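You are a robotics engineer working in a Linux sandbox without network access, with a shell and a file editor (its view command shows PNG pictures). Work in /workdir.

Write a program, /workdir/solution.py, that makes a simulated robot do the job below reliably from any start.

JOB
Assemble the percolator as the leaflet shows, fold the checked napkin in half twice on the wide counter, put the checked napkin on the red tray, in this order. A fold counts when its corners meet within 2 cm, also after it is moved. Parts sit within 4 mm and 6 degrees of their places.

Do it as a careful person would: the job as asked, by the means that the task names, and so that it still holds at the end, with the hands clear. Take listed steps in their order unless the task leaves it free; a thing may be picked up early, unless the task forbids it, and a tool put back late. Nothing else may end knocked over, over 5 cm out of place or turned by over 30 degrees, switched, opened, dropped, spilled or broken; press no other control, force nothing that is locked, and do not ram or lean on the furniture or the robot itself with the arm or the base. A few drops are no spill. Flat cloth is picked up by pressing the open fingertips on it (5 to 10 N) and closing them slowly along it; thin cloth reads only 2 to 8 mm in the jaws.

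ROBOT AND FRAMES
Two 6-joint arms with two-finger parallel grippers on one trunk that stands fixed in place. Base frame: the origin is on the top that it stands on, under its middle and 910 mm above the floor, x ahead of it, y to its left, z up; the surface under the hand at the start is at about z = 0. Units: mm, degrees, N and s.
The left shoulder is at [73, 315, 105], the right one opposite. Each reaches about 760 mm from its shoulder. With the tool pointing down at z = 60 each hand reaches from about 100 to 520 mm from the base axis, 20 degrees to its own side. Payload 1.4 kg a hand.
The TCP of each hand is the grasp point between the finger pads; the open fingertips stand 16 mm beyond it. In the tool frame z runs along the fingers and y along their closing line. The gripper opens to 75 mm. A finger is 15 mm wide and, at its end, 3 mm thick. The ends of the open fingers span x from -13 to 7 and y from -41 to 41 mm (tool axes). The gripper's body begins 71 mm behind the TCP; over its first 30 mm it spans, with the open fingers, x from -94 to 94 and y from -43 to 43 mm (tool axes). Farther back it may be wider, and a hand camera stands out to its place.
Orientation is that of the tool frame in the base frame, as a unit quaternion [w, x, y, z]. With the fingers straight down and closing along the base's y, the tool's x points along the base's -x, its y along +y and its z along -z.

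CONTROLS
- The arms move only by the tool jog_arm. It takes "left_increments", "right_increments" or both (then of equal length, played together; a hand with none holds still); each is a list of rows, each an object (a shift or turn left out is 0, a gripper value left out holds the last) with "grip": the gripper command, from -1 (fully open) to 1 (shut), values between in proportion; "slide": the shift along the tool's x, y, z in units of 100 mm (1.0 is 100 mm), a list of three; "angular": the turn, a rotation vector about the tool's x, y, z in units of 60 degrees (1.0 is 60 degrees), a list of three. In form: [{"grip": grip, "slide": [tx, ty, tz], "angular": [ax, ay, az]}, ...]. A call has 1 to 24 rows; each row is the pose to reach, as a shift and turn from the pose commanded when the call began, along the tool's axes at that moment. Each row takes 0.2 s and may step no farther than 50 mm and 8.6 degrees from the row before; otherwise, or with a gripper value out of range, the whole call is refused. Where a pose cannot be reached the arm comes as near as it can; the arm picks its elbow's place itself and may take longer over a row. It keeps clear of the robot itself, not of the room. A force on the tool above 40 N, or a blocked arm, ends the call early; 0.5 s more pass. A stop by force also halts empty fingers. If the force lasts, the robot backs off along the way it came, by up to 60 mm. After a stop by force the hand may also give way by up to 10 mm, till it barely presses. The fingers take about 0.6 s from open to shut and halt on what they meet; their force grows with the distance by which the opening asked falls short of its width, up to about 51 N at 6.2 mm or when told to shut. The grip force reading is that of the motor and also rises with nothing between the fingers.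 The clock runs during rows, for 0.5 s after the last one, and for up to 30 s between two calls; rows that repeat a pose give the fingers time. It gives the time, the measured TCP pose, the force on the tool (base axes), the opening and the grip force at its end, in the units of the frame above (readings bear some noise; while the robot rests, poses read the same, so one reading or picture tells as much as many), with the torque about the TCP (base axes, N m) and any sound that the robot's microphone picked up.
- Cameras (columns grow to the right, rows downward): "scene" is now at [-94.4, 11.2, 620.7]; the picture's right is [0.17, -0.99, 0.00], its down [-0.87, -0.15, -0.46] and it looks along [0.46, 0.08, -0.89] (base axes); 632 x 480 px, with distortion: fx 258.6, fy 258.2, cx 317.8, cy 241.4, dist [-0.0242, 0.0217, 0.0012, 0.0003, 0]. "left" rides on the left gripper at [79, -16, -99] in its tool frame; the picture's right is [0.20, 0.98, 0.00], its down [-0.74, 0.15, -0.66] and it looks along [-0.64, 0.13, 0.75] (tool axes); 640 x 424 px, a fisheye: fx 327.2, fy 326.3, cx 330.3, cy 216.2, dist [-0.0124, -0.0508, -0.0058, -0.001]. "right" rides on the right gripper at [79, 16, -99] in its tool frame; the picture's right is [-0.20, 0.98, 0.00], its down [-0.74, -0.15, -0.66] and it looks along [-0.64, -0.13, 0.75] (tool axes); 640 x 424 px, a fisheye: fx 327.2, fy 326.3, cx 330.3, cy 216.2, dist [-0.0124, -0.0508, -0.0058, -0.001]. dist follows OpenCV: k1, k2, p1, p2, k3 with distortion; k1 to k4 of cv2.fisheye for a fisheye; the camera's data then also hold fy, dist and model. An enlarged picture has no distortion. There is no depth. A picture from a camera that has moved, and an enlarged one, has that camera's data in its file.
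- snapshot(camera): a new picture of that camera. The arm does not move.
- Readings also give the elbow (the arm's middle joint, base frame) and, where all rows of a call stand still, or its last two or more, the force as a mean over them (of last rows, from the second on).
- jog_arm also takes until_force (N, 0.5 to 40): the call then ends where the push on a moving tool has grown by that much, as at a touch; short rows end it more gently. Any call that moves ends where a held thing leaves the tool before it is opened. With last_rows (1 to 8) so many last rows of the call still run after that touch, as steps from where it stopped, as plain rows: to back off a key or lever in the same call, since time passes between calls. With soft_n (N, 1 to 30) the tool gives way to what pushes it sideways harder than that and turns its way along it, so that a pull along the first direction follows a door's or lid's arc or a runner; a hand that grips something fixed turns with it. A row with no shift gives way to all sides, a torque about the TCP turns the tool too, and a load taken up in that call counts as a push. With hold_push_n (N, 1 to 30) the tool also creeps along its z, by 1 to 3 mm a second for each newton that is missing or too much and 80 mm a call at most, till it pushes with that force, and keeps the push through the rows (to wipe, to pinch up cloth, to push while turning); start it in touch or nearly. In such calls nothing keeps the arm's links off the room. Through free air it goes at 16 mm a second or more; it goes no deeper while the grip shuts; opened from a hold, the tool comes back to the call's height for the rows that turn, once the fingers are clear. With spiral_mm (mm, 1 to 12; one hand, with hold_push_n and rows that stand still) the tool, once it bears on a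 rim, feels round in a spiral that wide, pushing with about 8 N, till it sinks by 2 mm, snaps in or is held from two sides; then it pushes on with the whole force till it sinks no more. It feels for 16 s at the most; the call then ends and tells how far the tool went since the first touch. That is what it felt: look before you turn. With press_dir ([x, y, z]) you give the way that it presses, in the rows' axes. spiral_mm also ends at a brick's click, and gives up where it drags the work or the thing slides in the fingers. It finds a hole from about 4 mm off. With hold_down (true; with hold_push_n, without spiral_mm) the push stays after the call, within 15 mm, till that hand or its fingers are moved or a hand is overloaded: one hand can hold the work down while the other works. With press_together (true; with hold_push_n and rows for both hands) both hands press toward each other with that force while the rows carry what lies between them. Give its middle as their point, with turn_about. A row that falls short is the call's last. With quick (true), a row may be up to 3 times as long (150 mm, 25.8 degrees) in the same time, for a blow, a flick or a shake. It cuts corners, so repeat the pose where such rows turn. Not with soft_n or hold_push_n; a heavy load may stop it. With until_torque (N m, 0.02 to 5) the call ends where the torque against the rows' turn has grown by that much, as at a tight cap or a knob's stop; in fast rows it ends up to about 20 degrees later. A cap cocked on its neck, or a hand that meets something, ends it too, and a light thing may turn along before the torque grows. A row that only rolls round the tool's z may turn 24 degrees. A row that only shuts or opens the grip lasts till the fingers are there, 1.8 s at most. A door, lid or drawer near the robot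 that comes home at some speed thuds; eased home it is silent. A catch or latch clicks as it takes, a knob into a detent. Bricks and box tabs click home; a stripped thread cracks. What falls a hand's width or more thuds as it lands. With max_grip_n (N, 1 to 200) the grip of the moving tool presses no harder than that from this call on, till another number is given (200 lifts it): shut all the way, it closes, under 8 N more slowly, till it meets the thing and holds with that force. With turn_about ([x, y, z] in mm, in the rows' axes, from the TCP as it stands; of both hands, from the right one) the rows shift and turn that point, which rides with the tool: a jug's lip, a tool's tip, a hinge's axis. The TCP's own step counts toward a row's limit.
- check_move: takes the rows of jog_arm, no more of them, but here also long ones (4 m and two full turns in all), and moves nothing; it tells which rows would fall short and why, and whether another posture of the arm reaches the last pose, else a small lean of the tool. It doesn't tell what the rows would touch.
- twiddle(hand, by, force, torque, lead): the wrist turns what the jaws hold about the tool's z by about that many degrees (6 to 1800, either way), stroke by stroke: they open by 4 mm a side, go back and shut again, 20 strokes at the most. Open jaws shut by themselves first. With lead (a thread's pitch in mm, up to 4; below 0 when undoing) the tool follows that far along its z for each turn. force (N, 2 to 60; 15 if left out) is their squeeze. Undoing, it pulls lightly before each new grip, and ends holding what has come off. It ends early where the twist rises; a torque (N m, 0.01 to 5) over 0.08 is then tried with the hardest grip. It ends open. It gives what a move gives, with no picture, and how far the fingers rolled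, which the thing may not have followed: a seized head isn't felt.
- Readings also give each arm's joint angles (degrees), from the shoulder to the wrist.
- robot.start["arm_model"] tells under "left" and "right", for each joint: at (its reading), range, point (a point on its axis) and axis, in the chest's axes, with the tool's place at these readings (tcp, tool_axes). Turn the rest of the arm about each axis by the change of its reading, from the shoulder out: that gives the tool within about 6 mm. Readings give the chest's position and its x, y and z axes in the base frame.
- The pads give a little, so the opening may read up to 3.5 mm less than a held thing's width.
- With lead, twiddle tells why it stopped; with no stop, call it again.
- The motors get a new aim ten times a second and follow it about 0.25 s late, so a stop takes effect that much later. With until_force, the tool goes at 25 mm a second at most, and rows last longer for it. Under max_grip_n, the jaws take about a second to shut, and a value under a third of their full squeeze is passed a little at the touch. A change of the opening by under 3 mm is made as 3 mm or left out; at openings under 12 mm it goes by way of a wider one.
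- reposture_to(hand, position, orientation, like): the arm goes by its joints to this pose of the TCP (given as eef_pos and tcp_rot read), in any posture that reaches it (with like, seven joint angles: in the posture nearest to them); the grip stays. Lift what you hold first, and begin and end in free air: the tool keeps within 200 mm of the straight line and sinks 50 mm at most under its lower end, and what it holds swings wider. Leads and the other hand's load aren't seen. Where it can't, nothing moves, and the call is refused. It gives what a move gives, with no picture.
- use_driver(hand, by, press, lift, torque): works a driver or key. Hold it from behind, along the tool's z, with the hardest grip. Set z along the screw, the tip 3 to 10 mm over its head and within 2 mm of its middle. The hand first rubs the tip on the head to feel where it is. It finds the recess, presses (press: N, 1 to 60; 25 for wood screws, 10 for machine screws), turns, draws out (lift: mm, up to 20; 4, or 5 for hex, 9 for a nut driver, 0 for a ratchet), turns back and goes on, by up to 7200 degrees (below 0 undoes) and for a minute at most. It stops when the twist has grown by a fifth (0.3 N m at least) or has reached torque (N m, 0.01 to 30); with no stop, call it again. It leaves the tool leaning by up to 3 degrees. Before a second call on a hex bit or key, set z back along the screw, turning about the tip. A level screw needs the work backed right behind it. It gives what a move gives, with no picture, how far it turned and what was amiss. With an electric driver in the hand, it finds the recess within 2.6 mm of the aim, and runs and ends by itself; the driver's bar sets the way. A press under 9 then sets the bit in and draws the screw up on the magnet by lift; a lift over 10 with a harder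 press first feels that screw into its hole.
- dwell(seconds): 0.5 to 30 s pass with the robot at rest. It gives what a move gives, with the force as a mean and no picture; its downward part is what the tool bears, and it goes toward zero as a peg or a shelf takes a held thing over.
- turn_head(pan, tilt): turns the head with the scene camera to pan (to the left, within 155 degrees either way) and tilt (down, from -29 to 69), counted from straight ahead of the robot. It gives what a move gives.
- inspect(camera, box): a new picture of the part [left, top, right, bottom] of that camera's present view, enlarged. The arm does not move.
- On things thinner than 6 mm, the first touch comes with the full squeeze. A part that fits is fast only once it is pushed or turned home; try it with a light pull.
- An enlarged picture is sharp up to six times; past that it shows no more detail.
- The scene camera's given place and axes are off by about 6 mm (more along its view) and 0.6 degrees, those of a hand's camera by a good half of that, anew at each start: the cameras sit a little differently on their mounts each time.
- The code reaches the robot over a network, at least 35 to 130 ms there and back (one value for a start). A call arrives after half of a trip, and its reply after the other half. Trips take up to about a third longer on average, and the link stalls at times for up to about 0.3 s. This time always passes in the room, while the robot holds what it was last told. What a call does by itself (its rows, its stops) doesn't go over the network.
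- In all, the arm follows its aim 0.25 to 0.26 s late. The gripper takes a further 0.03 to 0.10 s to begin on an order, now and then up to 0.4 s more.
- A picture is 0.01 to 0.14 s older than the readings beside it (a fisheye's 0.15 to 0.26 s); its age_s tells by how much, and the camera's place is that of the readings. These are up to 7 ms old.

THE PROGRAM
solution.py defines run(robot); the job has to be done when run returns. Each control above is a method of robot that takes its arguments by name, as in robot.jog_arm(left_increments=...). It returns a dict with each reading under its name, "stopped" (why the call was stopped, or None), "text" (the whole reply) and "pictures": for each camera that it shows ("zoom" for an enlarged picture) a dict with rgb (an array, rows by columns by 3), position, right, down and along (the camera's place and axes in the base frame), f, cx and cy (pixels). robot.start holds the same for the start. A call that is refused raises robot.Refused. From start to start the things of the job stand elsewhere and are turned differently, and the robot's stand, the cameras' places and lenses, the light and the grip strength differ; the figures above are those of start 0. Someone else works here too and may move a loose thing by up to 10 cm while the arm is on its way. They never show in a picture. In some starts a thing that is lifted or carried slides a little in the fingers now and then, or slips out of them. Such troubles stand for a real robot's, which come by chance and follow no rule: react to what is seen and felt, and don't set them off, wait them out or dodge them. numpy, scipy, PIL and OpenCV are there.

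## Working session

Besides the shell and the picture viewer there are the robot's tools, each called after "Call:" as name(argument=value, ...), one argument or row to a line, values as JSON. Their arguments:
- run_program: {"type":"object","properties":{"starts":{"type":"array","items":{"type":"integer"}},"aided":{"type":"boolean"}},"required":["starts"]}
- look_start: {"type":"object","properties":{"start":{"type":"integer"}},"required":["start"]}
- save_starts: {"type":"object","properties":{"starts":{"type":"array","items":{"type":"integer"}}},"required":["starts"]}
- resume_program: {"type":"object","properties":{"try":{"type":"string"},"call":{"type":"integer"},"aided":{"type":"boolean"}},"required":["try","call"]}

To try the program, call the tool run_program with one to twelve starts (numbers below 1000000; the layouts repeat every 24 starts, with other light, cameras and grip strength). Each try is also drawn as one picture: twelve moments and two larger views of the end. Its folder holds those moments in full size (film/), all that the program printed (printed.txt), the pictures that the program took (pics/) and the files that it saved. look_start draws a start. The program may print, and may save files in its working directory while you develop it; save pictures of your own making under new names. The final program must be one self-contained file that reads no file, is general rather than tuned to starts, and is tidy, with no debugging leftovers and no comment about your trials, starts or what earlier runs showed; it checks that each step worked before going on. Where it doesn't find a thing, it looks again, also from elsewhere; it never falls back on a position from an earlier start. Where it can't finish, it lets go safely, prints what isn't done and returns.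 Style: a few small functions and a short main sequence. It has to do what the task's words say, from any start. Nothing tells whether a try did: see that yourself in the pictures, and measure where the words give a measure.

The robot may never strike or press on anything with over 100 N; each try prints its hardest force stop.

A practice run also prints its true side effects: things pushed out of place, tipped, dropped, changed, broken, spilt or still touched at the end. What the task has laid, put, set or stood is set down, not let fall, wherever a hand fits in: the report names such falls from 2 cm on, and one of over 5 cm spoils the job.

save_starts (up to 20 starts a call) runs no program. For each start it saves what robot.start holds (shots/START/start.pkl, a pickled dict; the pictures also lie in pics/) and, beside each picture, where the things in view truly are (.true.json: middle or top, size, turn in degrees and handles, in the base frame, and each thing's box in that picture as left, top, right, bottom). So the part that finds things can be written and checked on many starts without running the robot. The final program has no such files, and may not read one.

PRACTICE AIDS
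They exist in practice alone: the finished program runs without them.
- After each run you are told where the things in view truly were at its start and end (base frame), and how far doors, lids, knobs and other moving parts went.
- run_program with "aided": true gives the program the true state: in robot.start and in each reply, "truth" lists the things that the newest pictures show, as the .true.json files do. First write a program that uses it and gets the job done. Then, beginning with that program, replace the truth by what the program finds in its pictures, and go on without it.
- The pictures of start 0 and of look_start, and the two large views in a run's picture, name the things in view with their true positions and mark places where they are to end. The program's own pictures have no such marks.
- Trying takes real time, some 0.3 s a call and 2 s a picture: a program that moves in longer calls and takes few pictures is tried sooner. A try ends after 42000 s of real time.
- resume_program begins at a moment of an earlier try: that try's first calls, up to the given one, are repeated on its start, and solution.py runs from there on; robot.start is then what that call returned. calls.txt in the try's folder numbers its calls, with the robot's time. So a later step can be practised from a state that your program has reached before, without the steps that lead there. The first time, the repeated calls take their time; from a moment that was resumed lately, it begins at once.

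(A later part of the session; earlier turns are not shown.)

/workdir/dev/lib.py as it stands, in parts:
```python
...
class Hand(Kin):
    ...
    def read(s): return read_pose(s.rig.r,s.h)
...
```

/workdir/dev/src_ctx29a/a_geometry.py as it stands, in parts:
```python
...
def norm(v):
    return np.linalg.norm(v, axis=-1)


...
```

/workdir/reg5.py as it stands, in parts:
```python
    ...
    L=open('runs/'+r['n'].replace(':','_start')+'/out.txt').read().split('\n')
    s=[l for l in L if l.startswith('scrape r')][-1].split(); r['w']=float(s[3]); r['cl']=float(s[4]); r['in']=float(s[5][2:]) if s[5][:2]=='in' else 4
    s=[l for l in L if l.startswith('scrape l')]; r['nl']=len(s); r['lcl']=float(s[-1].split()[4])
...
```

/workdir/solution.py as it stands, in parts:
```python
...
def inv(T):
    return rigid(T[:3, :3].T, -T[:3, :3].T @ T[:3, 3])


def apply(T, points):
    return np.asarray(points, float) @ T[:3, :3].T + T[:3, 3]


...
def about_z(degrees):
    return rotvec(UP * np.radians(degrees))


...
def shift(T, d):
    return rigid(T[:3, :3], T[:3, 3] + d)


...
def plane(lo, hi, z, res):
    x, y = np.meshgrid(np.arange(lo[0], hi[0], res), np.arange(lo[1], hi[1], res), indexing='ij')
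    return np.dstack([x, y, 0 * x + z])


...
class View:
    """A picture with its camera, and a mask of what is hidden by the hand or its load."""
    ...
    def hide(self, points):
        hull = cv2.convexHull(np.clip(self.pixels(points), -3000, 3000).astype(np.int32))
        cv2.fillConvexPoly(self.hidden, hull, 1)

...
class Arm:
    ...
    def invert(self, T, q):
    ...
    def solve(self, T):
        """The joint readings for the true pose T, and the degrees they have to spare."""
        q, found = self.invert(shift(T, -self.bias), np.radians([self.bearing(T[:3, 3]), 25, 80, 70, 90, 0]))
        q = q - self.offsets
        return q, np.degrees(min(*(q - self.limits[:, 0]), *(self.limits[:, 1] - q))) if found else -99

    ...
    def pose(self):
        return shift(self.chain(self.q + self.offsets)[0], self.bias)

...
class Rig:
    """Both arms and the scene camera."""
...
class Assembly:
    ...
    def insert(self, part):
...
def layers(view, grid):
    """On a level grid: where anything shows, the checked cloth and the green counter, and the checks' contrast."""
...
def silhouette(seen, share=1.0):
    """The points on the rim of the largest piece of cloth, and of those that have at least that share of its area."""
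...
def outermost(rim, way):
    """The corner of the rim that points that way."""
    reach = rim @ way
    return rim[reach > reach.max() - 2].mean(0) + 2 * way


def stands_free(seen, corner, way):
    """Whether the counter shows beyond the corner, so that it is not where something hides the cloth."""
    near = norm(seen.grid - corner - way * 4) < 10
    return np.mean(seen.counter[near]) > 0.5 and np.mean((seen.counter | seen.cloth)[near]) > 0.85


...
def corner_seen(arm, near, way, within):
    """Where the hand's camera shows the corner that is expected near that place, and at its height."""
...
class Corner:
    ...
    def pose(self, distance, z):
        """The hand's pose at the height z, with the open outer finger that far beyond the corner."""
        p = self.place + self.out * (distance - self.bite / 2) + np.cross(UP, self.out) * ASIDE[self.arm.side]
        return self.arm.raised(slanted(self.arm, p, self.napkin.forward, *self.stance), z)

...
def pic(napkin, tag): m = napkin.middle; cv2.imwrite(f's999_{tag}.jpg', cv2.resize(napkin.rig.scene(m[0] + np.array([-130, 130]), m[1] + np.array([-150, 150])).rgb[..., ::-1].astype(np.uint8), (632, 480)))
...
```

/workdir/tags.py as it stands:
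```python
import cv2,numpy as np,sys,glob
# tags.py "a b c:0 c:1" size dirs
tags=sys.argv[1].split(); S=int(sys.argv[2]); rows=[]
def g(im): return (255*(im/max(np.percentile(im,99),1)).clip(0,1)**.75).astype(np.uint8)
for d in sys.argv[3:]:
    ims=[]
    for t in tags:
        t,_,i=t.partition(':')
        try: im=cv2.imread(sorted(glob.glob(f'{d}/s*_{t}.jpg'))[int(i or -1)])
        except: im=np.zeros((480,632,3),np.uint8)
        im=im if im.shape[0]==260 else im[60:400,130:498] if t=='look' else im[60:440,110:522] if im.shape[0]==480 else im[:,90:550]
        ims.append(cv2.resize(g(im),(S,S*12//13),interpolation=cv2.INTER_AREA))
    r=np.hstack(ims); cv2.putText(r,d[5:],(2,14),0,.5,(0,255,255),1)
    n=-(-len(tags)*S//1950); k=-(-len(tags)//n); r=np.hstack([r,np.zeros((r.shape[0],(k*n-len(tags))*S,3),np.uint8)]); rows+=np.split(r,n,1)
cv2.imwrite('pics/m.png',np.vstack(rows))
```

```bash
cd /workdir && wc runs/176_start174/printed.txt; tail -c 600 runs/176_start174/printed.txt; grep -n "class Log" -A28 solution.py | cut -c1-220; ls runs/176_start174/pics | tail -32 | tr '\n' ' '
```

```text
0 0 0 runs/176_start174/printed.txt
904:class Log:  # dbg
905-    def __init__(s, robot): s.r, s.start, s.Refused, s.truth, s.n, s.t = robot, robot.start, robot.Refused, robot.start.get('truth', []), 0, 0  # dbg
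906-    def __getattr__(s, n):  # dbg
907-        def g(**kw):  # dbg
908-            r = getattr(s.r, n)(**kw); s.n += 1; s.t = r.get('t', s.t)  # dbg
909-            if r.get('pictures'): s.truth = TRUTH[0] = r.get('truth', [])  # dbg
910-            return r  # dbg
911-        return g  # dbg
912-# ---------------------------------------------------------------- seeing the napkin
913-
914-Layers = namedtuple('Layers', 'grid shown cloth counter checks')
915-
916-
917-def disk(radius):
918-    return cv2.getStructuringElement(cv2.MORPH_ELLIPSE, (2 * round(radius) + 1,) * 2)
919-
920-
921-def layers(view, grid):
922-    """On a level grid: where anything shows, the checked cloth and the green counter, and the checks' contrast."""
923-    res = grid[1, 0, 0] - grid[0, 0, 0]
924-    image = view.top_down(grid)
925-    seen = np.isfinite(image).all(-1)
926-    r, g, b = np.moveaxis(np.nan_to_num(image) + 4, -1, 0)
927-    glare, yellow = np.clip((g - 120) / 80, 0, 1), (g - b) / (g + b)
928-    counter = (r < (0.75 + 0.2 * glare) * g) & (b < 1.1 * g) & seen
929-    dots = (yellow > 0.2 - 0.09 * glare ** 2) & (r > 0.9 * g) & (r < 1.8 * g) & (g > 50) & seen
930-    level = blur(g * dots, 20 / res) / (blur(dots, 20 / res) + 1e-6)
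931-    cloth = (cv2.dilate(dots.astype(np.uint8), disk(12 / res)) > 0) & ~counter & (g > 0.7 * level) & (b < 1.2 * g)
932-    share = blur(cloth, 12 / res) + 1e-6
296_right.json 296_right.png 301_zoom.json 301_zoom.png 304_right.json 304_right.png 305_left.json 305_left.png 308_left.json 308_left.png 311_right.json 311_right.png 315_zoom.json 315_zoom.png 316_zoom.json 316_zoom.png 317_right.json 317_right.png 320_right.json 320_right.png 324_zoom.json 324_zoom.png 326_right.json 326_right.png 327_zoom.json 327_zoom.png 332_right.json 332_right.png 333_zoom.json 333_zoom.png 336_zoom.json 336_zoom.png 
```

```bash
cd /workdir && cat > /tmp/q.py <<'E'
import cv2,numpy as np,glob,sys
d='runs/176_start174/'
ims=[cv2.imread(d+f) for f in ('s257_L.jpg','s264_R.jpg','pics/296_right.png','pics/304_right.png','pics/301_zoom.png','pics/311_right.png')]
ims=[cv2.resize(i,(int(i.shape[1]*400/i.shape[0]),400)) for i in ims]
a,b=np.hstack(ims[:3]),np.hstack(ims[3:]); w=max(a.shape[1],b.shape[1]); pad=lambda x:cv2.copyMakeBorder(x,0,0,0,w-x.shape[1],0)
cv2.imwrite('pics/m.png',np.vstack([pad(a),pad(b)]))
E
python3 /tmp/q.py; for d in runs/176_start* runs/175_start*; do echo -n "${d:14} "; grep -E '^held|^down' $d/out.txt | sed 's/#.*//' | tr '\n' ' '; grep '^lay' $d/out.txt | awk '{print $NF}'; done
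```

```text
168 held [[37,14,32],[37,14,22],[330,-3,0],[341,-1,1]] [33 20 22] [ 44 115 20]  down [[181,-13,26],[177,-14,17],[186,-23,-1],[196,-23,1]] [174 -11 15]  +5@275:19,10=-3,-12
169 held [[39,21,32],[42,13,39],[335,-5,0],[343,-4,0]] [36 22 22] [ 50 141 24]  down [[185,-9,24],[187,-18,30],[190,-19,0],[197,-19,1]] [179 -10 15]  +7@275:19,5=-4,-14
170 held [[37,23,30],[36,23,27],[336,-1,0],[339,2,1]] [34 23 22] [ 51 139 18]  down [[184,3,20],[183,4,18],[201,-11,0],[206,-8,1]] [179 1 15]  +2@271:25,11=1,2
171 held [[34,13,32],[33,14,24],[337,-5,0],[346,3,0]] [35 18 20] [ 51 139 19]  down [[171,4,30],[168,4,23],[174,-6,0],[183,0,0]] [168 7 16]  +4@285:22,6=-0,-7
172 held [[46,15,32],[46,14,34],[335,-3,0],[341,2,1]] [40 24 23] [ 49 112 19]  down [[175,-12,27],[175,-13,28],[187,-16,0],[194,-13,1]] [168 -4 16]  +3@265:24,8=-12,-19
173 held [[38,16,32],[42,8,38],[326,-7,0],[336,0,1]] [37 20 20] [ 56 146 16]  down [[179,-7,28],[182,-15,34],[181,-19,0],[192,-15,1]] [174 -4 15]  +6@280:19,5=-5,-11
174 held [[36,17,32],[35,17,27],[340,-9,0],[349,-3,0]] [35 24 22] [ 49 132 22]  down [[163,16,25],[161,16,22],[160,-4,0],[171,-1,0]] [158 23 15]  +5@293:15,23=-10,-9
175 held [[39,17,31],[39,16,26],[339,1,0],[346,6,1]] [38 20 22] [ 56 152 18]  down [[191,2,22],[189,1,17],[198,-12,0],[205,-9,1]] [185 1 16]  +4@269:23,10=3,-4
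176 held [[37,22,30],[40,15,40],[338,-10,0],[344,-5,1]] [36 22 22] [ 44 133 16]  down [[185,14,22],[189,6,32],[192,-3,0],[198,1,1]] [179 11 16]  -2@269:20,14=3,5
177 held [[37,10,34],[35,12,28],[333,3,0],[341,11,0]] [36 18 23] [ 44 125 22]  down [[191,-3,27],[187,-1,22],[197,-9,0],[206,-5,0]] [186 1 15]  +5@267:17,6=-4,-12
178 held [[41,9,28],[43,4,32],[332,-8,0],[341,-4,1]] [38 21 21] [ 40 130 22]  down [[186,-7,22],[187,-13,25],[195,-11,-1],[205,-8,0]] [183 6 16]  +1@268:23,13=2,5
179 held [[38,18,34],[41,10,40],[328,-8,0],[335,0,0]] [39 24 22] [ 44 144 11]  down [[198,-8,25],[200,-18,29],[212,-19,0],[220,-12,0]] [194 -4 15]  +1@261:31,8=10,9
144 145 held [[37,19,31],[37,22,22],[335,-5,0],[343,-5,1]] [36 25 20] [ 40 132 21]  down [[185,-17,29],[183,-13,20],[188,-20,0],[198,-21,1]] [180 -12 15]  +2@273:13,9=-7,-25
146 held [[40,9,27],[39,10,22],[328,39,0],[332,47,0]] [38 19 19] [ 46 123 31]  down [[157,79,23],[154,81,20],[165,76,0],[169,81,0]] [152 82 15]  -6@306:12,-1=-8,-8
147 held [[39,21,32],[38,18,28],[331,3,0],[339,11,0]] [36 22 23] [ 52 148 19]  down [[189,-10,22],[187,-11,20],[186,-25,0],[195,-19,1]] [183 -7 15]  +4@279:18,12=-2,-12
148 held [[43,26,37],[44,23,30],[345,-4,0],[351,-3,1]] [41 24 23] [ 49 147 17]  down [[220,-15,28],[217,-16,21],[220,-25,0],[229,-25,0]] [212 -16 15]  +2@246:30,11=4,0
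149 held [[38,22,33],[36,24,26],[329,11,0],[339,20,0]] [34 26 22] [ 18 130 17]  down [[181,14,25],[178,16,19],[184,1,0],[194,8,0]] [174 15 16]  -3@277:15,12=-9,-10
150 held [[34,20,30],[34,19,27],[335,13,0],[341,18,1]] [33 25 22] [ 44 131 25]  down [[189,-13,24],[188,-15,22],[200,-31,0],[206,-28,0]] [185 -11 15]  +3@269:17,14=-5,-12
151 held [[41,18,34],[43,8,38],[328,5,0],[333,12,1]] [39 22 23] [ 51 151 17]  down [[182,3,23],[183,-8,26],[190,-6,0],[195,0,0]] [177 7 15]  +2@282:22,10=-0,2
152 held [[38,15,31],[38,11,37],[323,4,0],[327,6,0]] [34 22 22] [ 44 137 19]  down [[206,-16,25],[208,-19,29],[218,-27,0],[223,-26,1]] [199 -13 15]  -1@255:19,15=-0,-9
153 held [[38,12,33],[37,16,25],[338,5,0],[346,11,1]] [33 22 22] [ 45 125 23]  down [[202,-14,29],[201,-9,21],[224,-10,0],[229,-4,1]] [198 -4 14]  -1@256:25,4=2,3
154 held [[40,13,31],[38,19,22],[332,-2,0],[341,4,1]] [39 24 21] [ 43 134 18]  down [[199,-2,25],[196,0,15],[211,-17,0],[221,-10,0]] [195 5 16]  -1@259:25,17=3,3
155 held [[39,18,31],[38,21,26],[333,-2,0],[340,6,0]] [40 22 22] [ 47 145 11]  down [[192,-1,22],[190,3,19],[200,-19,-1],[207,-12,0]] [189 2 16]  -1@265:21,12=3,2
```

View /workdir/pics/m.png

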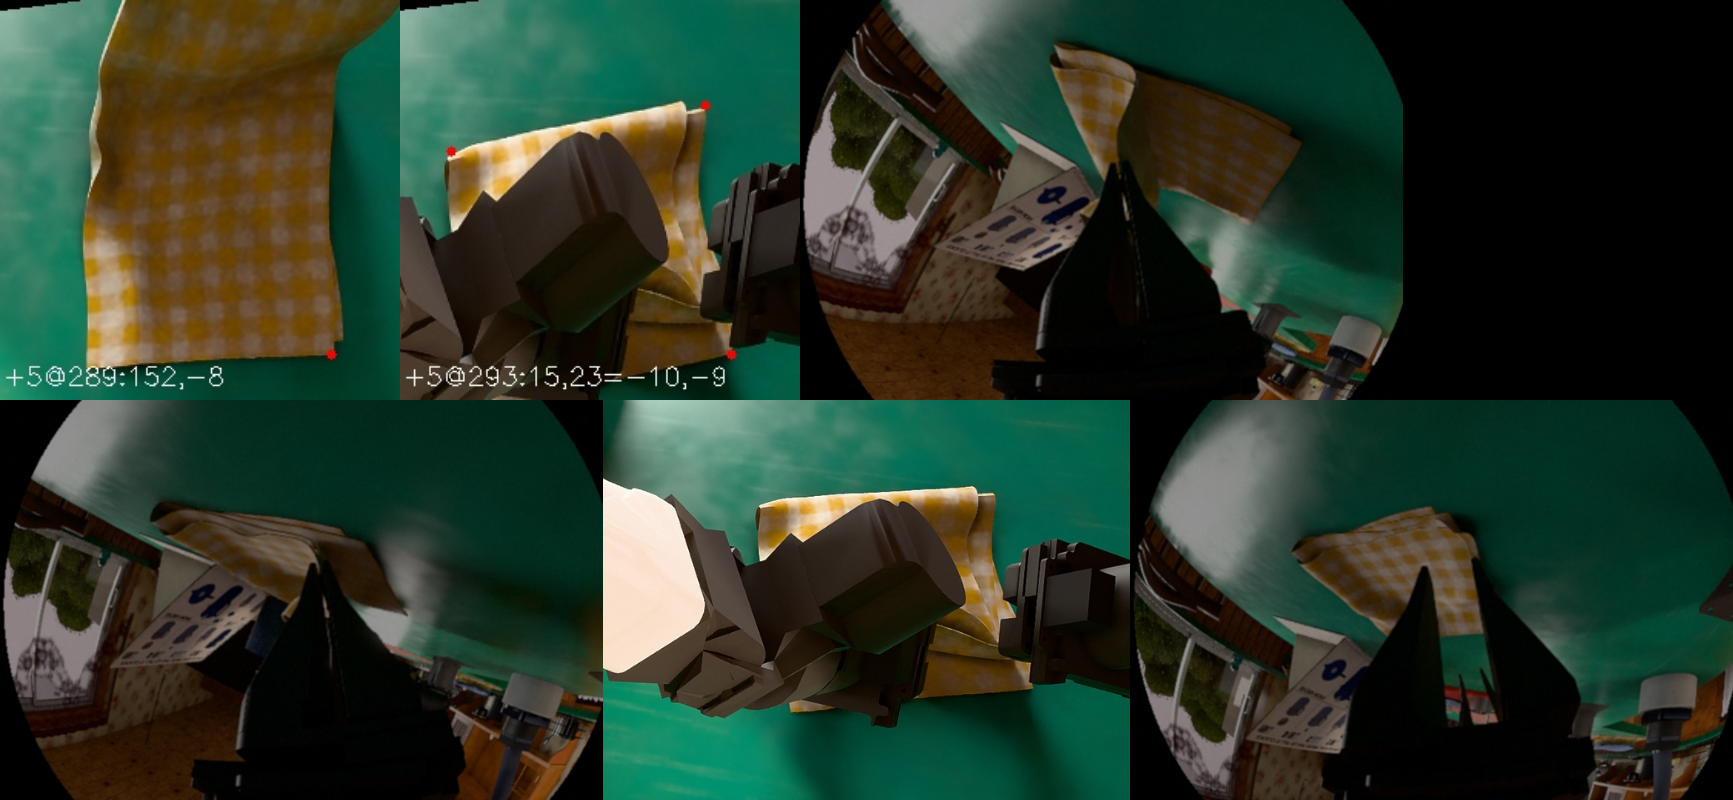

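```bash
cd /workdir && ls dev/st | grep '^174_' | tr '\n' ' '; sed -n 1,200p dev/src/a_geometry.py | grep -n "class View" -A62 | cut -c1-170; cat runs/176_start174/pics/296_right.json | cut -c1-600; ls /tmp/*.py | head -50 | tr '\n' ' '
```

```text
174_206.4.pkl 174_208.8.pkl 174_210.3.pkl 174_215.4.pkl 174_267.2.pkl 174_267.4.pkl 174_278.9.pkl 174_299.3.pkl 174_300.0.pkl 174_308.1.pkl 174_316.8.pkl 174_324.8.pkl 174_326.3.pkl 174_331.8.pkl 174_343.1.pkl 174_348.5.pkl 174_76.2.pkl 174_77.0.pkl 174_80.4.pkl 174_80.5.pkl 151:class View:
152-    """A picture with its camera, and a mask of what is hidden by the hand or its load."""
153-
154-    def __init__(self, picture):
155-        self.rgb = picture['rgb'].astype(np.float32)
156-        self.hidden = np.zeros(self.rgb.shape[:2], np.uint8)
157-        self.f = np.array([picture['f'], picture.get('fy', picture['f'])])
158-        self.centre = np.array([picture['cx'], picture['cy']])
159-        self.model, self.k = picture.get('model'), picture.get('dist')
160-        axes = np.array([picture['right'], picture['down'], picture['along']]).T
161-        self.pose = rigid(Rotation.from_matrix(axes).as_matrix(), picture['position'])
162-
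163-    @property
164-    def eye(self):
165-        return self.pose[:3, 3]
166-
167-    def pixels(self, points):
168-        c, k = (np.asarray(points, float) - self.eye) @ self.pose[:3, :3], self.k
169-        if self.model == 'fisheye':
170-            r = np.hypot(c[..., 0], c[..., 1]) + 1e-9
171-            t = np.arctan2(r, c[..., 2])
172-            xy = c[..., :2] * (t * np.polyval([*k[::-1], 1], np.minimum(t, 1.3) ** 2) / r)[..., None]
173-        else:
174-            xy = c[..., :2] / np.maximum(c[..., 2:], 1e-3)
175-            if self.model == 'radial':
176-                r2 = np.sum(xy * xy, -1, keepdims=True)
177-                p = np.array([k[3], k[2]])
178-                xy = xy * (np.polyval([k[4], k[1], k[0], 1], r2) + 2 * (xy @ p)[..., None]) + p * r2
179-        return xy * self.f + self.centre
180-
181-    def box(self, points):
182-        """The part of the picture that holds these points."""
183-        uv, size = self.pixels(points), np.array(self.rgb.shape[1::-1])
184-        lo = np.clip(uv.min(0), 0, size - 60)
185-        return [int(u) for u in (*lo, *np.clip(uv.max(0), lo + 60, size))]
186-
187-    def hide(self, points):
188-        hull = cv2.convexHull(np.clip(self.pixels(points), -3000, 3000).astype(np.int32))
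189-        cv2.fillConvexPoly(self.hidden, hull, 1)
190-
191-    def top_down(self, grid):
192-        """The colours at the points of a level grid; NaN where they aren't seen."""
193-        image = sample(np.where(self.hidden[..., None] > 0, np.float32('nan'), self.rgb), self.pixels(grid))
194-        d = grid - self.eye
195-        image[(-d[..., 2] < 0.25 * norm(d)) | (d @ self.pose[:3, 2] < 0.45 * norm(d))] = np.nan
196-        return image
197-
198-
{"position": [322.8, -376.8, 103.6], "right": [-0.8218, 0.1359, -0.5533], "down": [-0.4991, 0.2971, 0.8141], "along": [0.2749, 0.9452, -0.1762], "f": 327.2, "cx": 330.3, "cy": 216.2, "fy": 326.3, "dist": [-0.0124, -0.0508, -0.0058, -0.001], "model": "fisheye", "age_s": 0.204}
/tmp/ang.py /tmp/ang2.py /tmp/c.py /tmp/e.py /tmp/e1.py /tmp/e2.py /tmp/f1.py /tmp/fp.py /tmp/leaf.py /tmp/ln.py /tmp/pl.py /tmp/q.py /tmp/r.py /tmp/rev.py /tmp/seq.py /tmp/st.py /tmp/t.py /tmp/t2.py /tmp/u.py /tmp/v.py /tmp/v2.py /tmp/w.py /tmp/z.py /tmp/z2.py 
```

```bash
cd /workdir && cat > replay.py <<'E'
"""Offline views of a dev run's flip: R=load('runs/176_start174') -> rig, view(name)"""
import pickle,json,glob,os,re,cv2,numpy as np,types
S=types.ModuleType('S'); exec(open('/workdir/solution.py').read(),S.__dict__); S.say=lambda *a:None
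def load(d):
    n=int(d.split('start')[-1]); _,start=pickle.load(open(f'dev/cal_{n}.pkl','rb'))
    L=open(d+'/out.txt').read().split('\n'); call=int([l for l in L if l.startswith('down')][-1].split('#')[-1])
    calls=[l.split() for l in open(d+'/calls.txt') if l[0].isdigit()]; t=float([c for c in calls if int(c[0])==call][0][1])
    f=min(glob.glob(f'dev/st/{n}_*.pkl'),key=lambda f:abs(float(f[:-4].split('_')[-1])-t)); cal,more=pickle.load(open(f,'rb'))
    rig=S.Rig(types.SimpleNamespace(start=start))
    for a,c in zip(rig.arms,cal): a.offsets,a.bias,a.mount,a.cov=c
    pics=sorted(p[:-5] for p in glob.glob(d+'/pics/*.json')); shots=[int(c[0]) for c in calls if c[3] in('snapshot','inspect')]
    pics=dict(zip(shots[::-1],pics[::-1]))
    def view(k):
        p=pics[k]; pic=json.load(open(p+'.json')); pic['rgb']=cv2.imread(p+'.png')[...,::-1]; v=S.View(pic)
        arm=rig.right if p.endswith('right') else rig.left if p.endswith('left') else None
        if arm:
            arm.read=v.pose@S.inv(arm.camera); arm.q=arm.invert(arm.read,arm.solve(arm.read)[0])[0]; arm.width=2.5
            v.pose=arm.pose@S.shift(arm.camera,arm.mount)
            for s in(-1,1): v.hide(S.apply(arm.pose,(S.FINGER+[0,1.2,0])*[1,s,1]))
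        return v
    return rig,view,[s for s in shots if s<=call],more[1],L
E
cat > /tmp/q.py <<'E'
import sys; sys.path.insert(0,'.'); from replay import *
import ast
for d in sys.argv[1:]:
    try: rig,view,shots,f,L=load(d)
    except Exception as e: continue
    arm=rig.right; l=np.cross(S.UP,f); M=np.c_[f,l]
    v=view(shots[-3]); tip=arm.tip; near=(tip-f*19-l*8)*S.FLAT; way=S.about_z(-145)@f
    def hc(v):
        arm.look=lambda: v
        try: return S.corner_seen(arm,near,way,40)
        except Exception as e: return near*np.nan
    c2=hc(v); v=view(shots[-5]); t1=arm.tip; c1=hc(v)
    def sc(k):
        seen=S.layers(view(k),S.plane(near-70,near+70,1,1)); p=S.outermost(S.silhouette(seen,0.03),way); return p,S.stands_free(seen,p,way)
    s0,_=sc(shots[-6]); s1,free=sc(shots[-4])
    C=np.array(ast.literal_eval([x for x in L if x.startswith('down')][-1].split()[1]))
    i=lambda p:str(np.nan_to_num((tip-p)@M,nan=99).round().astype(int).tolist()).replace(' ','')
    print(d[-3:],'tip-: scene0',i(s0),'hand1',i(c1),'scene1',i(s1),int(free),'hand2',i(c2),'tip1',i(t1),'true',(C[1]-C[3])[:2]*[-1,1],[x for x in L if x.startswith('scrape r')][-1].split()[5])
E
python3 /tmp/q.py runs/176_start* runs/175_start*
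```

```text
168 tip-: scene0 [89,-18] hand1 [99,99] scene1 [89,-21] 1 hand2 [99,99] tip1 [0,0] true [19  9] in10
169 tip-: scene0 [91,8] hand1 [99,99] scene1 [90,4] 1 hand2 [17,11] tip1 [0,0] true [10  1] in5
170 tip-: scene0 [90,2] hand1 [99,99] scene1 [90,-4] 1 hand2 [99,99] tip1 [0,0] true [23 12] in6Traceback (most recent call last):
  File "/tmp/q.py", line 15, in <module>
    s0,_=sc(shots[-6]); s1,free=sc(shots[-4])
         ~~^^^^^^^^^^^
  File "/tmp/q.py", line 14, in sc
    seen=S.layers(view(k),S.plane(near-70,near+70,1,1)); p=S.outermost(S.silhouette(seen,0.03),way); return p,S.stands_free(seen,p,way)
                                                                       ~~~~~~~~~~~~^^^^^^^^^^^
  File "<string>", line 997, in silhouette
S.Trouble: the napkin is not in sight
```

```bash
cd /workdir && d=runs/176_start174; ls $d/pics/*.json | wc -l; grep -c -E 'snapshot|inspect' $d/calls.txt; ls $d/pics/*.json | head -8 | xargs -n1 basename | tr '\n' ' '; head -12 $d/calls.txt | tr '\n' '|'; ls $d/pics/*.json | tail -22 | xargs -n1 basename | tr '\n' ' ';  grep -E 'snapshot|inspect' $d/calls.txt | tail -22 | tr '\n' '|'
```

```text
75
72
000_left.json 000_right.json 000_scene.json 005_zoom.json 008_left.json 009_left.json 012_left.json 016_zoom.json 1 1.8 s jog_arm|2 3.8 s jog_arm|3 6.9 s jog_arm|4 7.0 s inspect|5 10.3 s jog_arm|6 11.5 s jog_arm|7 11.6 s snapshot|8 11.9 s snapshot|9 14.0 s jog_arm|10 14.1 s snapshot|11 16.6 s jog_arm|12 19.7 s jog_arm|269_zoom.json 271_zoom.json 276_left.json 277_zoom.json 290_zoom.json 293_zoom.json 296_right.json 301_zoom.json 304_right.json 305_left.json 308_left.json 311_right.json 315_zoom.json 316_zoom.json 317_right.json 320_right.json 324_zoom.json 326_right.json 327_zoom.json 332_right.json 333_zoom.json 336_zoom.json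 235 291.5 s inspect|237 293.4 s inspect|241 298.2 s snapshot|242 298.4 s inspect|254 313.9 s inspect|257 317.8 s inspect|260 323.4 s snapshot|264 329.2 s inspect|267 331.9 s snapshot|268 332.0 s snapshot|271 337.2 s snapshot|274 342.3 s snapshot|277 348.6 s inspect|278 348.8 s inspect|279 348.9 s snapshot|282 353.2 s snapshot|286 358.6 s inspect|288 360.1 s snapshot|289 360.2 s inspect|293 367.5 s snapshot|294 367.6 s inspect|297 373.1 s inspect|
```

```bash
cd /workdir && sed -i 's/shots\[-3\]/shots[-2]/; s/shots\[-4\]/shots[-3]/; s/shots\[-5\]/shots[-4]/; s/shots\[-6\]/shots[-5]/' /tmp/q.py && grep -c shots /tmp/q.py && python3 /tmp/q.py runs/176_start* runs/175_start*
```

```text
4
168 tip-: scene0 [15,13] hand1 [17,9] scene1 [19,13] 1 hand2 [21,10] tip1 [-55,2] true [19  9] in10Traceback (most recent call last):
  File "/tmp/q.py", line 15, in <module>
    s0,_=sc(shots[-5]); s1,free=sc(shots[-3])
                                ~~^^^^^^^^^^^
  File "/tmp/q.py", line 14, in sc
    seen=S.layers(view(k),S.plane(near-70,near+70,1,1)); p=S.outermost(S.silhouette(seen,0.03),way); return p,S.stands_free(seen,p,way)
                                                                       ~~~~~~~~~~~~^^^^^^^^^^^
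  File "<string>", line 997, in silhouette
S.Trouble: the napkin is not in sight
```

```bash
cd /workdir && for d in runs/176_start16[89] runs/176_start170; do ls $d/pics/*.json | wc -l; grep -c -E 'snapshot|inspect' $d/calls.txt; done; grep -n shots /tmp/q.py | cut -c1-100; grep ^down runs/176_start169/out.txt; grep -E 'snapshot|inspect' runs/176_start169/calls.txt | tail -19 | head -8 | tr '\n' '|'
```

```text
69
66
69
66
75
72
4:    try: rig,view,shots,f,L=load(d)
7:    v=view(shots[-2]); tip=arm.tip; near=(tip-f*19-l*8)*S.FLAT; way=S.about_z(-145)@f
12:    c2=hc(v); v=view(shots[-4]); t1=arm.tip; c1=hc(v)
15:    s0,_=sc(shots[-5]); s1,free=sc(shots[-3])
down [[185,-9,24],[187,-18,30],[190,-19,0],[197,-19,1]] [179 -10 15] # 256
233 285.4 s inspect|243 298.9 s inspect|246 303.1 s inspect|249 308.6 s snapshot|252 313.3 s inspect|255 316.0 s snapshot|256 316.0 s snapshot|259 321.5 s snapshot|
```

```bash
cd /workdir && ls runs/176_start169/pics/*.json | tail -20 | head -9 | xargs -n1 basename | tr '\n' ' '; python3 - <<'E'
import sys; sys.path.insert(0,'.'); from replay import *
rig,view,shots,f,L=load('runs/176_start169'); print(shots[-6:]); v=view(shots[-2]); print(rig.right.tip, S.apply(rig.right.read,S.TIP), np.degrees(rig.right.q))
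E
```

```text
265_left.json 266_zoom.json 277_zoom.json 280_zoom.json 283_right.json 287_zoom.json 290_right.json 291_left.json 294_left.json [243, 246, 249, 252, 255, 256]
[ 291.18422352 -293.88036527   15.42925372] [ 292.4586693  -302.83662595   15.08160192] [ -13.55198642  -21.9884532   147.0307055    41.82899065   61.88270052
 -109.26012165]
```

```bash
cd /workdir && python3 - <<'E'
s=open('/tmp/q.py').read()
s=s.replace("    s0,_=sc(shots[-5]); s1,free=sc(shots[-3])","    try: s0,_=sc(shots[-5]); s1,free=sc(shots[-3])\n    except Exception: s1,free=near*np.nan,9")
open('/tmp/q.py','w').write(s)
E
python3 /tmp/q.py runs/176_start* runs/175_start*; python3 tags.py "L:1 R" 260 runs/176_start169 runs/176_start17[68]
```

```text
168 tip-: scene0 [15,13] hand1 [17,9] scene1 [19,13] 1 hand2 [21,10] tip1 [-55,2] true [19  9] in10
169 tip-: scene0 [16,9] hand1 [17,4] scene1 [99,99] 9 hand2 [20,5] tip1 [-55,6] true [10  1] in5
170 tip-: scene0 [6,9] hand1 [9,2] scene1 [16,8] 1 hand2 [24,4] tip1 [-66,3] true [23 12] in6
171 tip-: scene0 [13,4] hand1 [14,6] scene1 [16,5] 1 hand2 [19,11] tip1 [-58,1] true [15  4] in6
172 tip-: scene0 [11,13] hand1 [11,14] scene1 [18,11] 1 hand2 [36,3] tip1 [-60,-1] true [19  0] in10
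173 tip-: scene0 [19,8] hand1 [16,6] scene1 [99,99] 9 hand2 [19,8] tip1 [-51,3] true [10  0] in6
174 tip-: scene0 [20,5] hand1 [99,99] scene1 [16,4] 1 hand2 [15,23] tip1 [-51,5] true [10 17] in8
175 tip-: scene0 [17,3] hand1 [14,-3] scene1 [18,3] 1 hand2 [17,3] tip1 [-54,1] true [16 10] in4
176 tip-: scene0 [17,7] hand1 [16,2] scene1 [17,7] 1 hand2 [17,8] tip1 [-52,-2] true [9 5] in7
177 tip-: scene0 [16,0] hand1 [18,-1] scene1 [99,99] 9 hand2 [22,5] tip1 [-55,0] true [19  4] in4
178 tip-: scene0 [13,9] hand1 [14,3] scene1 [17,9] 1 hand2 [24,9] tip1 [-58,3] true [18 -5] in8
179 tip-: scene0 [2,12] hand1 [2,8] scene1 [17,7] 1 hand2 [34,6] tip1 [-69,2] true [20 -6] in6
145 tip-: scene0 [12,8] hand1 [16,6] scene1 [14,8] 1 hand2 [19,7] tip1 [-57,-4] true [15  8] in6
146 tip-: scene0 [14,4] hand1 [16,3] scene1 [15,3] 1 hand2 [18,7] tip1 [-59,16] true [15  0] in5
147 tip-: scene0 [13,4] hand1 [11,-3] scene1 [14,6] 1 hand2 [26,-7] tip1 [-57,-2] true [8 8] in5
148 tip-: scene0 [-4,12] hand1 [-1,9] scene1 [14,10] 1 hand2 [25,18] tip1 [-74,-2] true [12  9] in8
149 tip-: scene0 [13,5] hand1 [16,1] scene1 [15,6] 1 hand2 [18,5] tip1 [-58,-3] true [16  8] in6
150 tip-: scene0 [9,7] hand1 [11,2] scene1 [14,8] 1 hand2 [21,12] tip1 [-61,-4] true [18 13] in7
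151 tip-: scene0 [10,3] hand1 [7,-4] scene1 [13,3] 1 hand2 [15,2] tip1 [-60,0] true [12 -8] in3
152 tip-: scene0 [0,10] hand1 [10,3] scene1 [13,9] 1 hand2 [22,10] tip1 [-71,-6] true [15  7] in7
153 tip-: scene0 [-3,7] hand1 [7,7] scene1 [13,6] 1 hand2 [27,6] tip1 [-74,-5] true [28 -5] in3
154 tip-: scene0 [-1,12] hand1 [4,4] scene1 [13,11] 1 hand2 [26,10] tip1 [-74,-2] true [25 10] in9
155 tip-: scene0 [11,5] hand1 [11,-1] scene1 [15,6] 1 hand2 [17,9] tip1 [-59,-3] true [17 15] in5
```

```bash
cd /workdir && python3 - <<'E'
import sys; sys.path.insert(0,'.'); from replay import *
rig,view,shots,f,L=load('runs/176_start174'); v=view(shots[-2]); a=rig.right; print(a.tip, S.apply(a.read,S.TIP), np.degrees(a.q).round(), np.degrees(a.offsets).round(1),a.bias.round(1),f)
near=a.tip*S.FLAT; way=S.about_z(-145)@f
for k in (shots[-6],shots[-5],shots[-3]):
    seen=S.layers(view(k),S.plane(near-90,near+90,1,1)); print(S.outermost(S.silhouette(seen,0.03),way))
v=view(shots[-4]); print(a.tip); seen=S.layers(v,S.plane(near-90,near+90,1,1)); print(S.outermost(S.silhouette(seen,0.03),way))
for t in ('326.3','331.8'):
    cal,more=pickle.load(open(f'dev/st/174_{t}.pkl','rb')); print(t,os.path.getmtime(f'dev/st/174_{t}.pkl'),more[:1])
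print(os.path.getmtime('runs/176_start174/out.txt'))
E
grep -v gath runs/176_start174/out.txt | tail -32 | head -20 | cut -c1-150
```

```text
[ 308.89254801 -230.76516014   14.74121315] [ 316.18939163 -243.55724494   17.1179479 ] [ -10.  -19.  152.   28.   45. -105.] [ 0.  -0.7  1.2 -0.8 -0.3  0.5] [-4.  11.5 -0.4] [0.9992444 0.0388669 0.       ]
[ 283.15721096 -235.54655059    0.        ]
[ 289.15721096 -236.54655059    0.        ]
[ 292.8000681  -236.10012202    0.        ]
[ 359.62323985 -233.65737307   65.13822539]
[ 289.5000681  -187.27512202    0.        ]
326.3 1799045450.509254 ('down',)
331.8 1799075299.400204 ('down',)
1799075371.2531438
stances [ 0. -1. 0.] [ 0. -1. 0.] 21.00
mount right [ 0.3 -3.4 -0.9] 0.57
touch left -1.58
touch right -2.00
pinch 2.20 2.20
touch left 0.90
touch right -1.47
hang h303:26,15,-13,-23 i307:24,15,-12,-20 j304:26,17,-15,-23 k302:26,17,-16,-25
look [ 341. -176.] 1 [160. 337.] gaps 10 12 [[-8,-9],[-3,-9]] z 17 # 126
look [ 341. -176.] 1 [159. 336.] gaps 10 12 [[-8,-9],[-3,-9]] z 17 # 127
arr 341 -176 91 -43 > 295 -170 0 21
approach right [ 340.6 -175.8] 381.29 0 62.00
touch right -0.65
slid [-43. 9. -96.] 16
look [ 296. -172.] -2 [332. 161.] gaps 10 11 [[-8,7],[-9,3]] z 18 # 167
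arr 296 -172 -2 21 > 295 -170 0 21
touch right 0.66
scrape r [6,-2,(-20,11,-2),(-26,22,-2)] 2.90 56 in8 [[-10,-3,7],[-6,-3,10]]
touch left -0.12
scrape l [5,4,(-28,5,2),(-57,36,-10)] 0.00 22
```

```bash
cd /workdir; cat > /tmp/q.py <<'E'
import sys,itertools; sys.argv=['x','174,175,176']; sys.path.insert(0,'.')
from reg5 import *
for name,fn in (('x+a',lambda r:r['x']+r['a']),('y-b',lambda r:r['y']-r['b'])):
  for RR in (R,[r for r in R if r['n'][:3]!='174']):
    y=np.array([fn(r) for r in RR]); print(name,len(y),'mean %.1f sd %.1f'%(y.mean(),y.std()))
    for n in (1,2):
        out=[]
        for ks in itertools.combinations(K,n):
            X=np.array([[r[k] for k in ks]+[1] for r in RR]); H=X@np.linalg.pinv(X); e=(y-H@y)/(1-np.diag(H)); out.append((e.std(),ks,np.linalg.lstsq(X,y,rcond=None)[0].round(2)))
        for o in sorted(out,key=lambda o:o[0])[:3]: print('  %.1f'%o[0],*o[1:])
for r in sorted(R,key=lambda r:r['y']-r['b']): print(r['n'],'y-b %.0f x+a %.0f'%(r['y']-r['b'],r['x']+r['a']),*['%s%d'%(k,r[k]) for k in 'in span sk b160 cl e0 e1'.split()],r['w'],r['tool'][1])
E
python3 /tmp/q.py
```

```text
x+a 34 mean 23.6 sd 6.7
  6.0 ('span',) [  0.28 -11.19]
  6.6 ('a',) [ 0.48 13.54]
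  6.7 ('cl',) [  0.75 -16.95]
  6.0 ('sk', 'span') [  0.03   0.28 -12.31]
  6.0 ('span', 'lcl') [ 0.28 -0.14 -6.69]
  6.1 ('span', 'b160') [  0.28   0.05 -11.92]
x+a 23 mean 24.2 sd 6.7
  5.8 ('span',) [  0.3  -13.56]
  6.9 ('a',) [ 0.52 13.56]
  7.0 ('e0',) [ 0.31 24.75]
  5.9 ('span', 'lcl') [ 0.32 -0.21 -7.3 ]
  5.9 ('sk', 'span') [  0.04   0.31 -14.64]
  5.9 ('span', 'b160') [  0.3    0.06 -14.41]
y-b 34 mean -9.2 sd 6.7
  6.3 ('span',) [  0.23 -38.2 ]
  6.4 ('sk',) [-0.16 -5.8 ]
  6.4 ('in',) [-1.62 -0.23]
  5.9 ('b', 'span') [ -0.5    0.27 -38.73]
  5.9 ('sk', 'span') [ -0.15   0.21 -32.72]
  6.0 ('sk', 'in') [-0.14 -1.4   1.42]
y-b 23 mean -9.8 sd 7.0
  6.5 ('span',) [  0.27 -44.06]
  6.7 ('sk',) [-0.18 -6.3 ]
  6.8 ('in',) [-1.97  2.55]
  5.7 ('sk', 'span') [ -0.17   0.26 -38.8 ]
  5.9 ('sk', 'cl') [ -0.19   1.5  -87.11]
  6.1 ('cl', 'dh') [   2.06   -2.02 -118.81]
176:168 y-b -28 x+a 8 in10 span109 sk35 b16014 cl52 e0-3 e1-12 1.9 [0, -2, 14]
176:172 y-b -22 x+a 25 in10 span102 sk35 b16018 cl48 e0-12 e1-19 3.0 [-3, 4, 5]
176:178 y-b -20 x+a 23 in8 span121 sk18 b1607 cl53 e02 e15 1.9 [5, -3, -3]
174:167 y-b -19 x+a 25 in4 span108 sk20 b16012 cl55 e0-11 e1-15 1.9 [3, -1, -5]
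175:145 y-b -15 x+a 22 in6 span111 sk38 b16018 cl53 e0-7 e1-25 1.8 [-7, -4, 14]
174:160 y-b -14 x+a 26 in4 span129 sk31 b16017 cl57 e03 e1-5 2.2 [-3, -3, -5]
175:153 y-b -14 x+a 18 in3 span107 sk35 b16022 cl54 e02 e13 2.4 [-4, -2, 13]
175:150 y-b -13 x+a 18 in7 span112 sk32 b16016 cl53 e0-5 e1-12 1.8 [-7, -5, 10]
176:176 y-b -13 x+a 29 in7 span112 sk26 b16012 cl56 e03 e15 2.2 [-8, -2, -4]
174:159 y-b -12 x+a 26 in4 span147 sk25 b16018 cl58 e0-2 e110 1.7 [-10, -2, -4]
174:163 y-b -12 x+a 16 in4 span119 sk18 b1608 cl55 e0-4 e1-15 2.2 [-6, -3, 14]
175:152 y-b -12 x+a 24 in7 span122 sk44 b16028 cl55 e00 e1-9 1.9 [-5, -4, -2]
176:174 y-b -12 x+a 24 in8 span121 sk3 b160-8 cl56 e0-10 e1-9 2.9 [-6, -3, 10]
175:151 y-b -11 x+a 30 in3 span148 sk9 b1602 cl55 e00 e12 2.2 [1, -2, -4]
176:179 y-b -11 x+a 30 in6 span133 sk27 b16016 cl55 e010 e19 2.2 [-2, -3, -4]
175:149 y-b -10 x+a 24 in6 span114 sk18 b16012 cl54 e0-9 e1-10 1.8 [-7, -3, 13]
176:177 y-b -8 x+a 22 in4 span116 sk11 b160-3 cl55 e0-4 e1-12 3.1 [-5, -4, 13]
174:156 y-b -8 x+a 28 in4 span119 sk34 b1608 cl52 e02 e1-2 1.8 [-9, -4, 12]
174:162 y-b -8 x+a 6 in4 span119 sk30 b16014 cl54 e0-14 e1-19 1.9 [-6, -2, 12]
175:154 y-b -7 x+a 18 in9 span135 sk25 b16019 cl55 e03 e13 1.9 [-4, -3, 15]
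175:147 y-b -6 x+a 32 in5 span141 sk12 b1606 cl54 e0-2 e1-12 2.9 [-5, -3, 11]
176:173 y-b -6 x+a 30 in6 span139 sk15 b1603 cl56 e0-5 e1-11 2.2 [-3, -2, -4]
175:148 y-b -4 x+a 42 in8 span150 sk31 b16024 cl54 e04 e10 1.8 [-6, 3, 12]
176:169 y-b -4 x+a 28 in5 span129 sk20 b1606 cl55 e0-4 e1-14 2.2 [-4, 0, -4]
176:171 y-b -4 x+a 30 in6 span139 sk10 b1600 cl56 e00 e1-7 2.5 [-6, -3, 13]
174:161 y-b -4 x+a 30 in4 span144 sk10 b1604 cl56 e0-1 e1-1 2.5 [-9, -3, 13]
174:164 y-b -4 x+a 23 in4 span117 sk38 b16025 cl51 e0-7 e1-17 2.2 [-5, -3, -1]
174:158 y-b -3 x+a 26 in4 span122 sk30 b16013 cl57 e04 e112 2.4 [-6, -3, 10]
175:155 y-b -2 x+a 22 in5 span133 sk24 b16015 cl52 e03 e12 1.8 [-7, -3, 14]
174:157 y-b -2 x+a 20 in4 span121 sk16 b16011 cl46 e014 e112 2.6 [-3, -3, 14]
176:175 y-b -2 x+a 24 in4 span146 sk9 b1601 cl54 e03 e1-4 2.8 [-6, -1, 13]
174:165 y-b -2 x+a 22 in4 span130 sk14 b160-2 cl54 e00 e1-4 2.3 [-11, -3, 14]
176:170 y-b -0 x+a 20 in6 span126 sk23 b16010 cl56 e01 e12 2.2 [-9, -4, 12]
175:146 y-b 2 x+a 16 in5 span110 sk-61 b160-28 cl51 e0-8 e1-8 2.5 [-6, -5, 13]
```

```bash
cd /workdir && cat > /tmp/q.py <<'E'
import sys,itertools; sys.argv=['x','174,175,176']; sys.path.insert(0,'.')
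from reg5 import *
rng=np.random.default_rng(0)
def P(r):
    P=np.array([r['post'][0],r['post'][1],[*r['post'][2],-1],[0,0,0]],float); P[:2,:2]-=[r['x'],r['y']]; return P
pairs={'all':[(i,j) for i in range(4) for j in range(i)],'mirror':[(0,1),(2,3),(0,2),(1,3)]}
for mx,sx,sy in ((2.5,6.8,7.2),(0,6,6),(0,5,5),(0,4,4)):
    out=[]
    for name,pp in pairs.items():
      for dims in (3,2):
        ok=[]
        for r in R:
            Q=np.repeat(P(r)[None],300,0); Q[:,:2,:2]+=(rng.normal(size=(300,1,2))*[sx,sy]+[mx,0])
            ok.append(np.mean(np.max([np.linalg.norm((Q[:,i]-Q[:,j])[:,:dims],axis=1) for i,j in pp],0)<=20))
        out.append(f'{name}{dims} {np.mean(ok):.2f}')
    print(mx,sx,sy,*out)
print(np.mean([P(r) for r in R],0).round(1)); print(np.std([P(r) for r in R],0).round(1))
E
python3 /tmp/q.py
```

```text
2.5 6.8 7.2 all3 0.75 all2 0.87 mirror3 0.84 mirror2 0.93
0 6 6 all3 0.85 all2 0.94 mirror3 0.91 mirror2 0.97
0 5 5 all3 0.92 all2 0.98 mirror3 0.95 mirror2 0.99
0 4 4 all3 0.96 all2 1.00 mirror3 0.98 mirror2 1.00
[[-5.4 -1.7  4.9]
 [-2.  -2.4  7.6]
 [-7.4 -4.1 -1. ]
 [ 0.   0.   0. ]]
[[2.6 2.3 4.4]
 [2.8 2.  4.5]
 [2.1 2.4 0. ]
 [0.  0.  0. ]]
```

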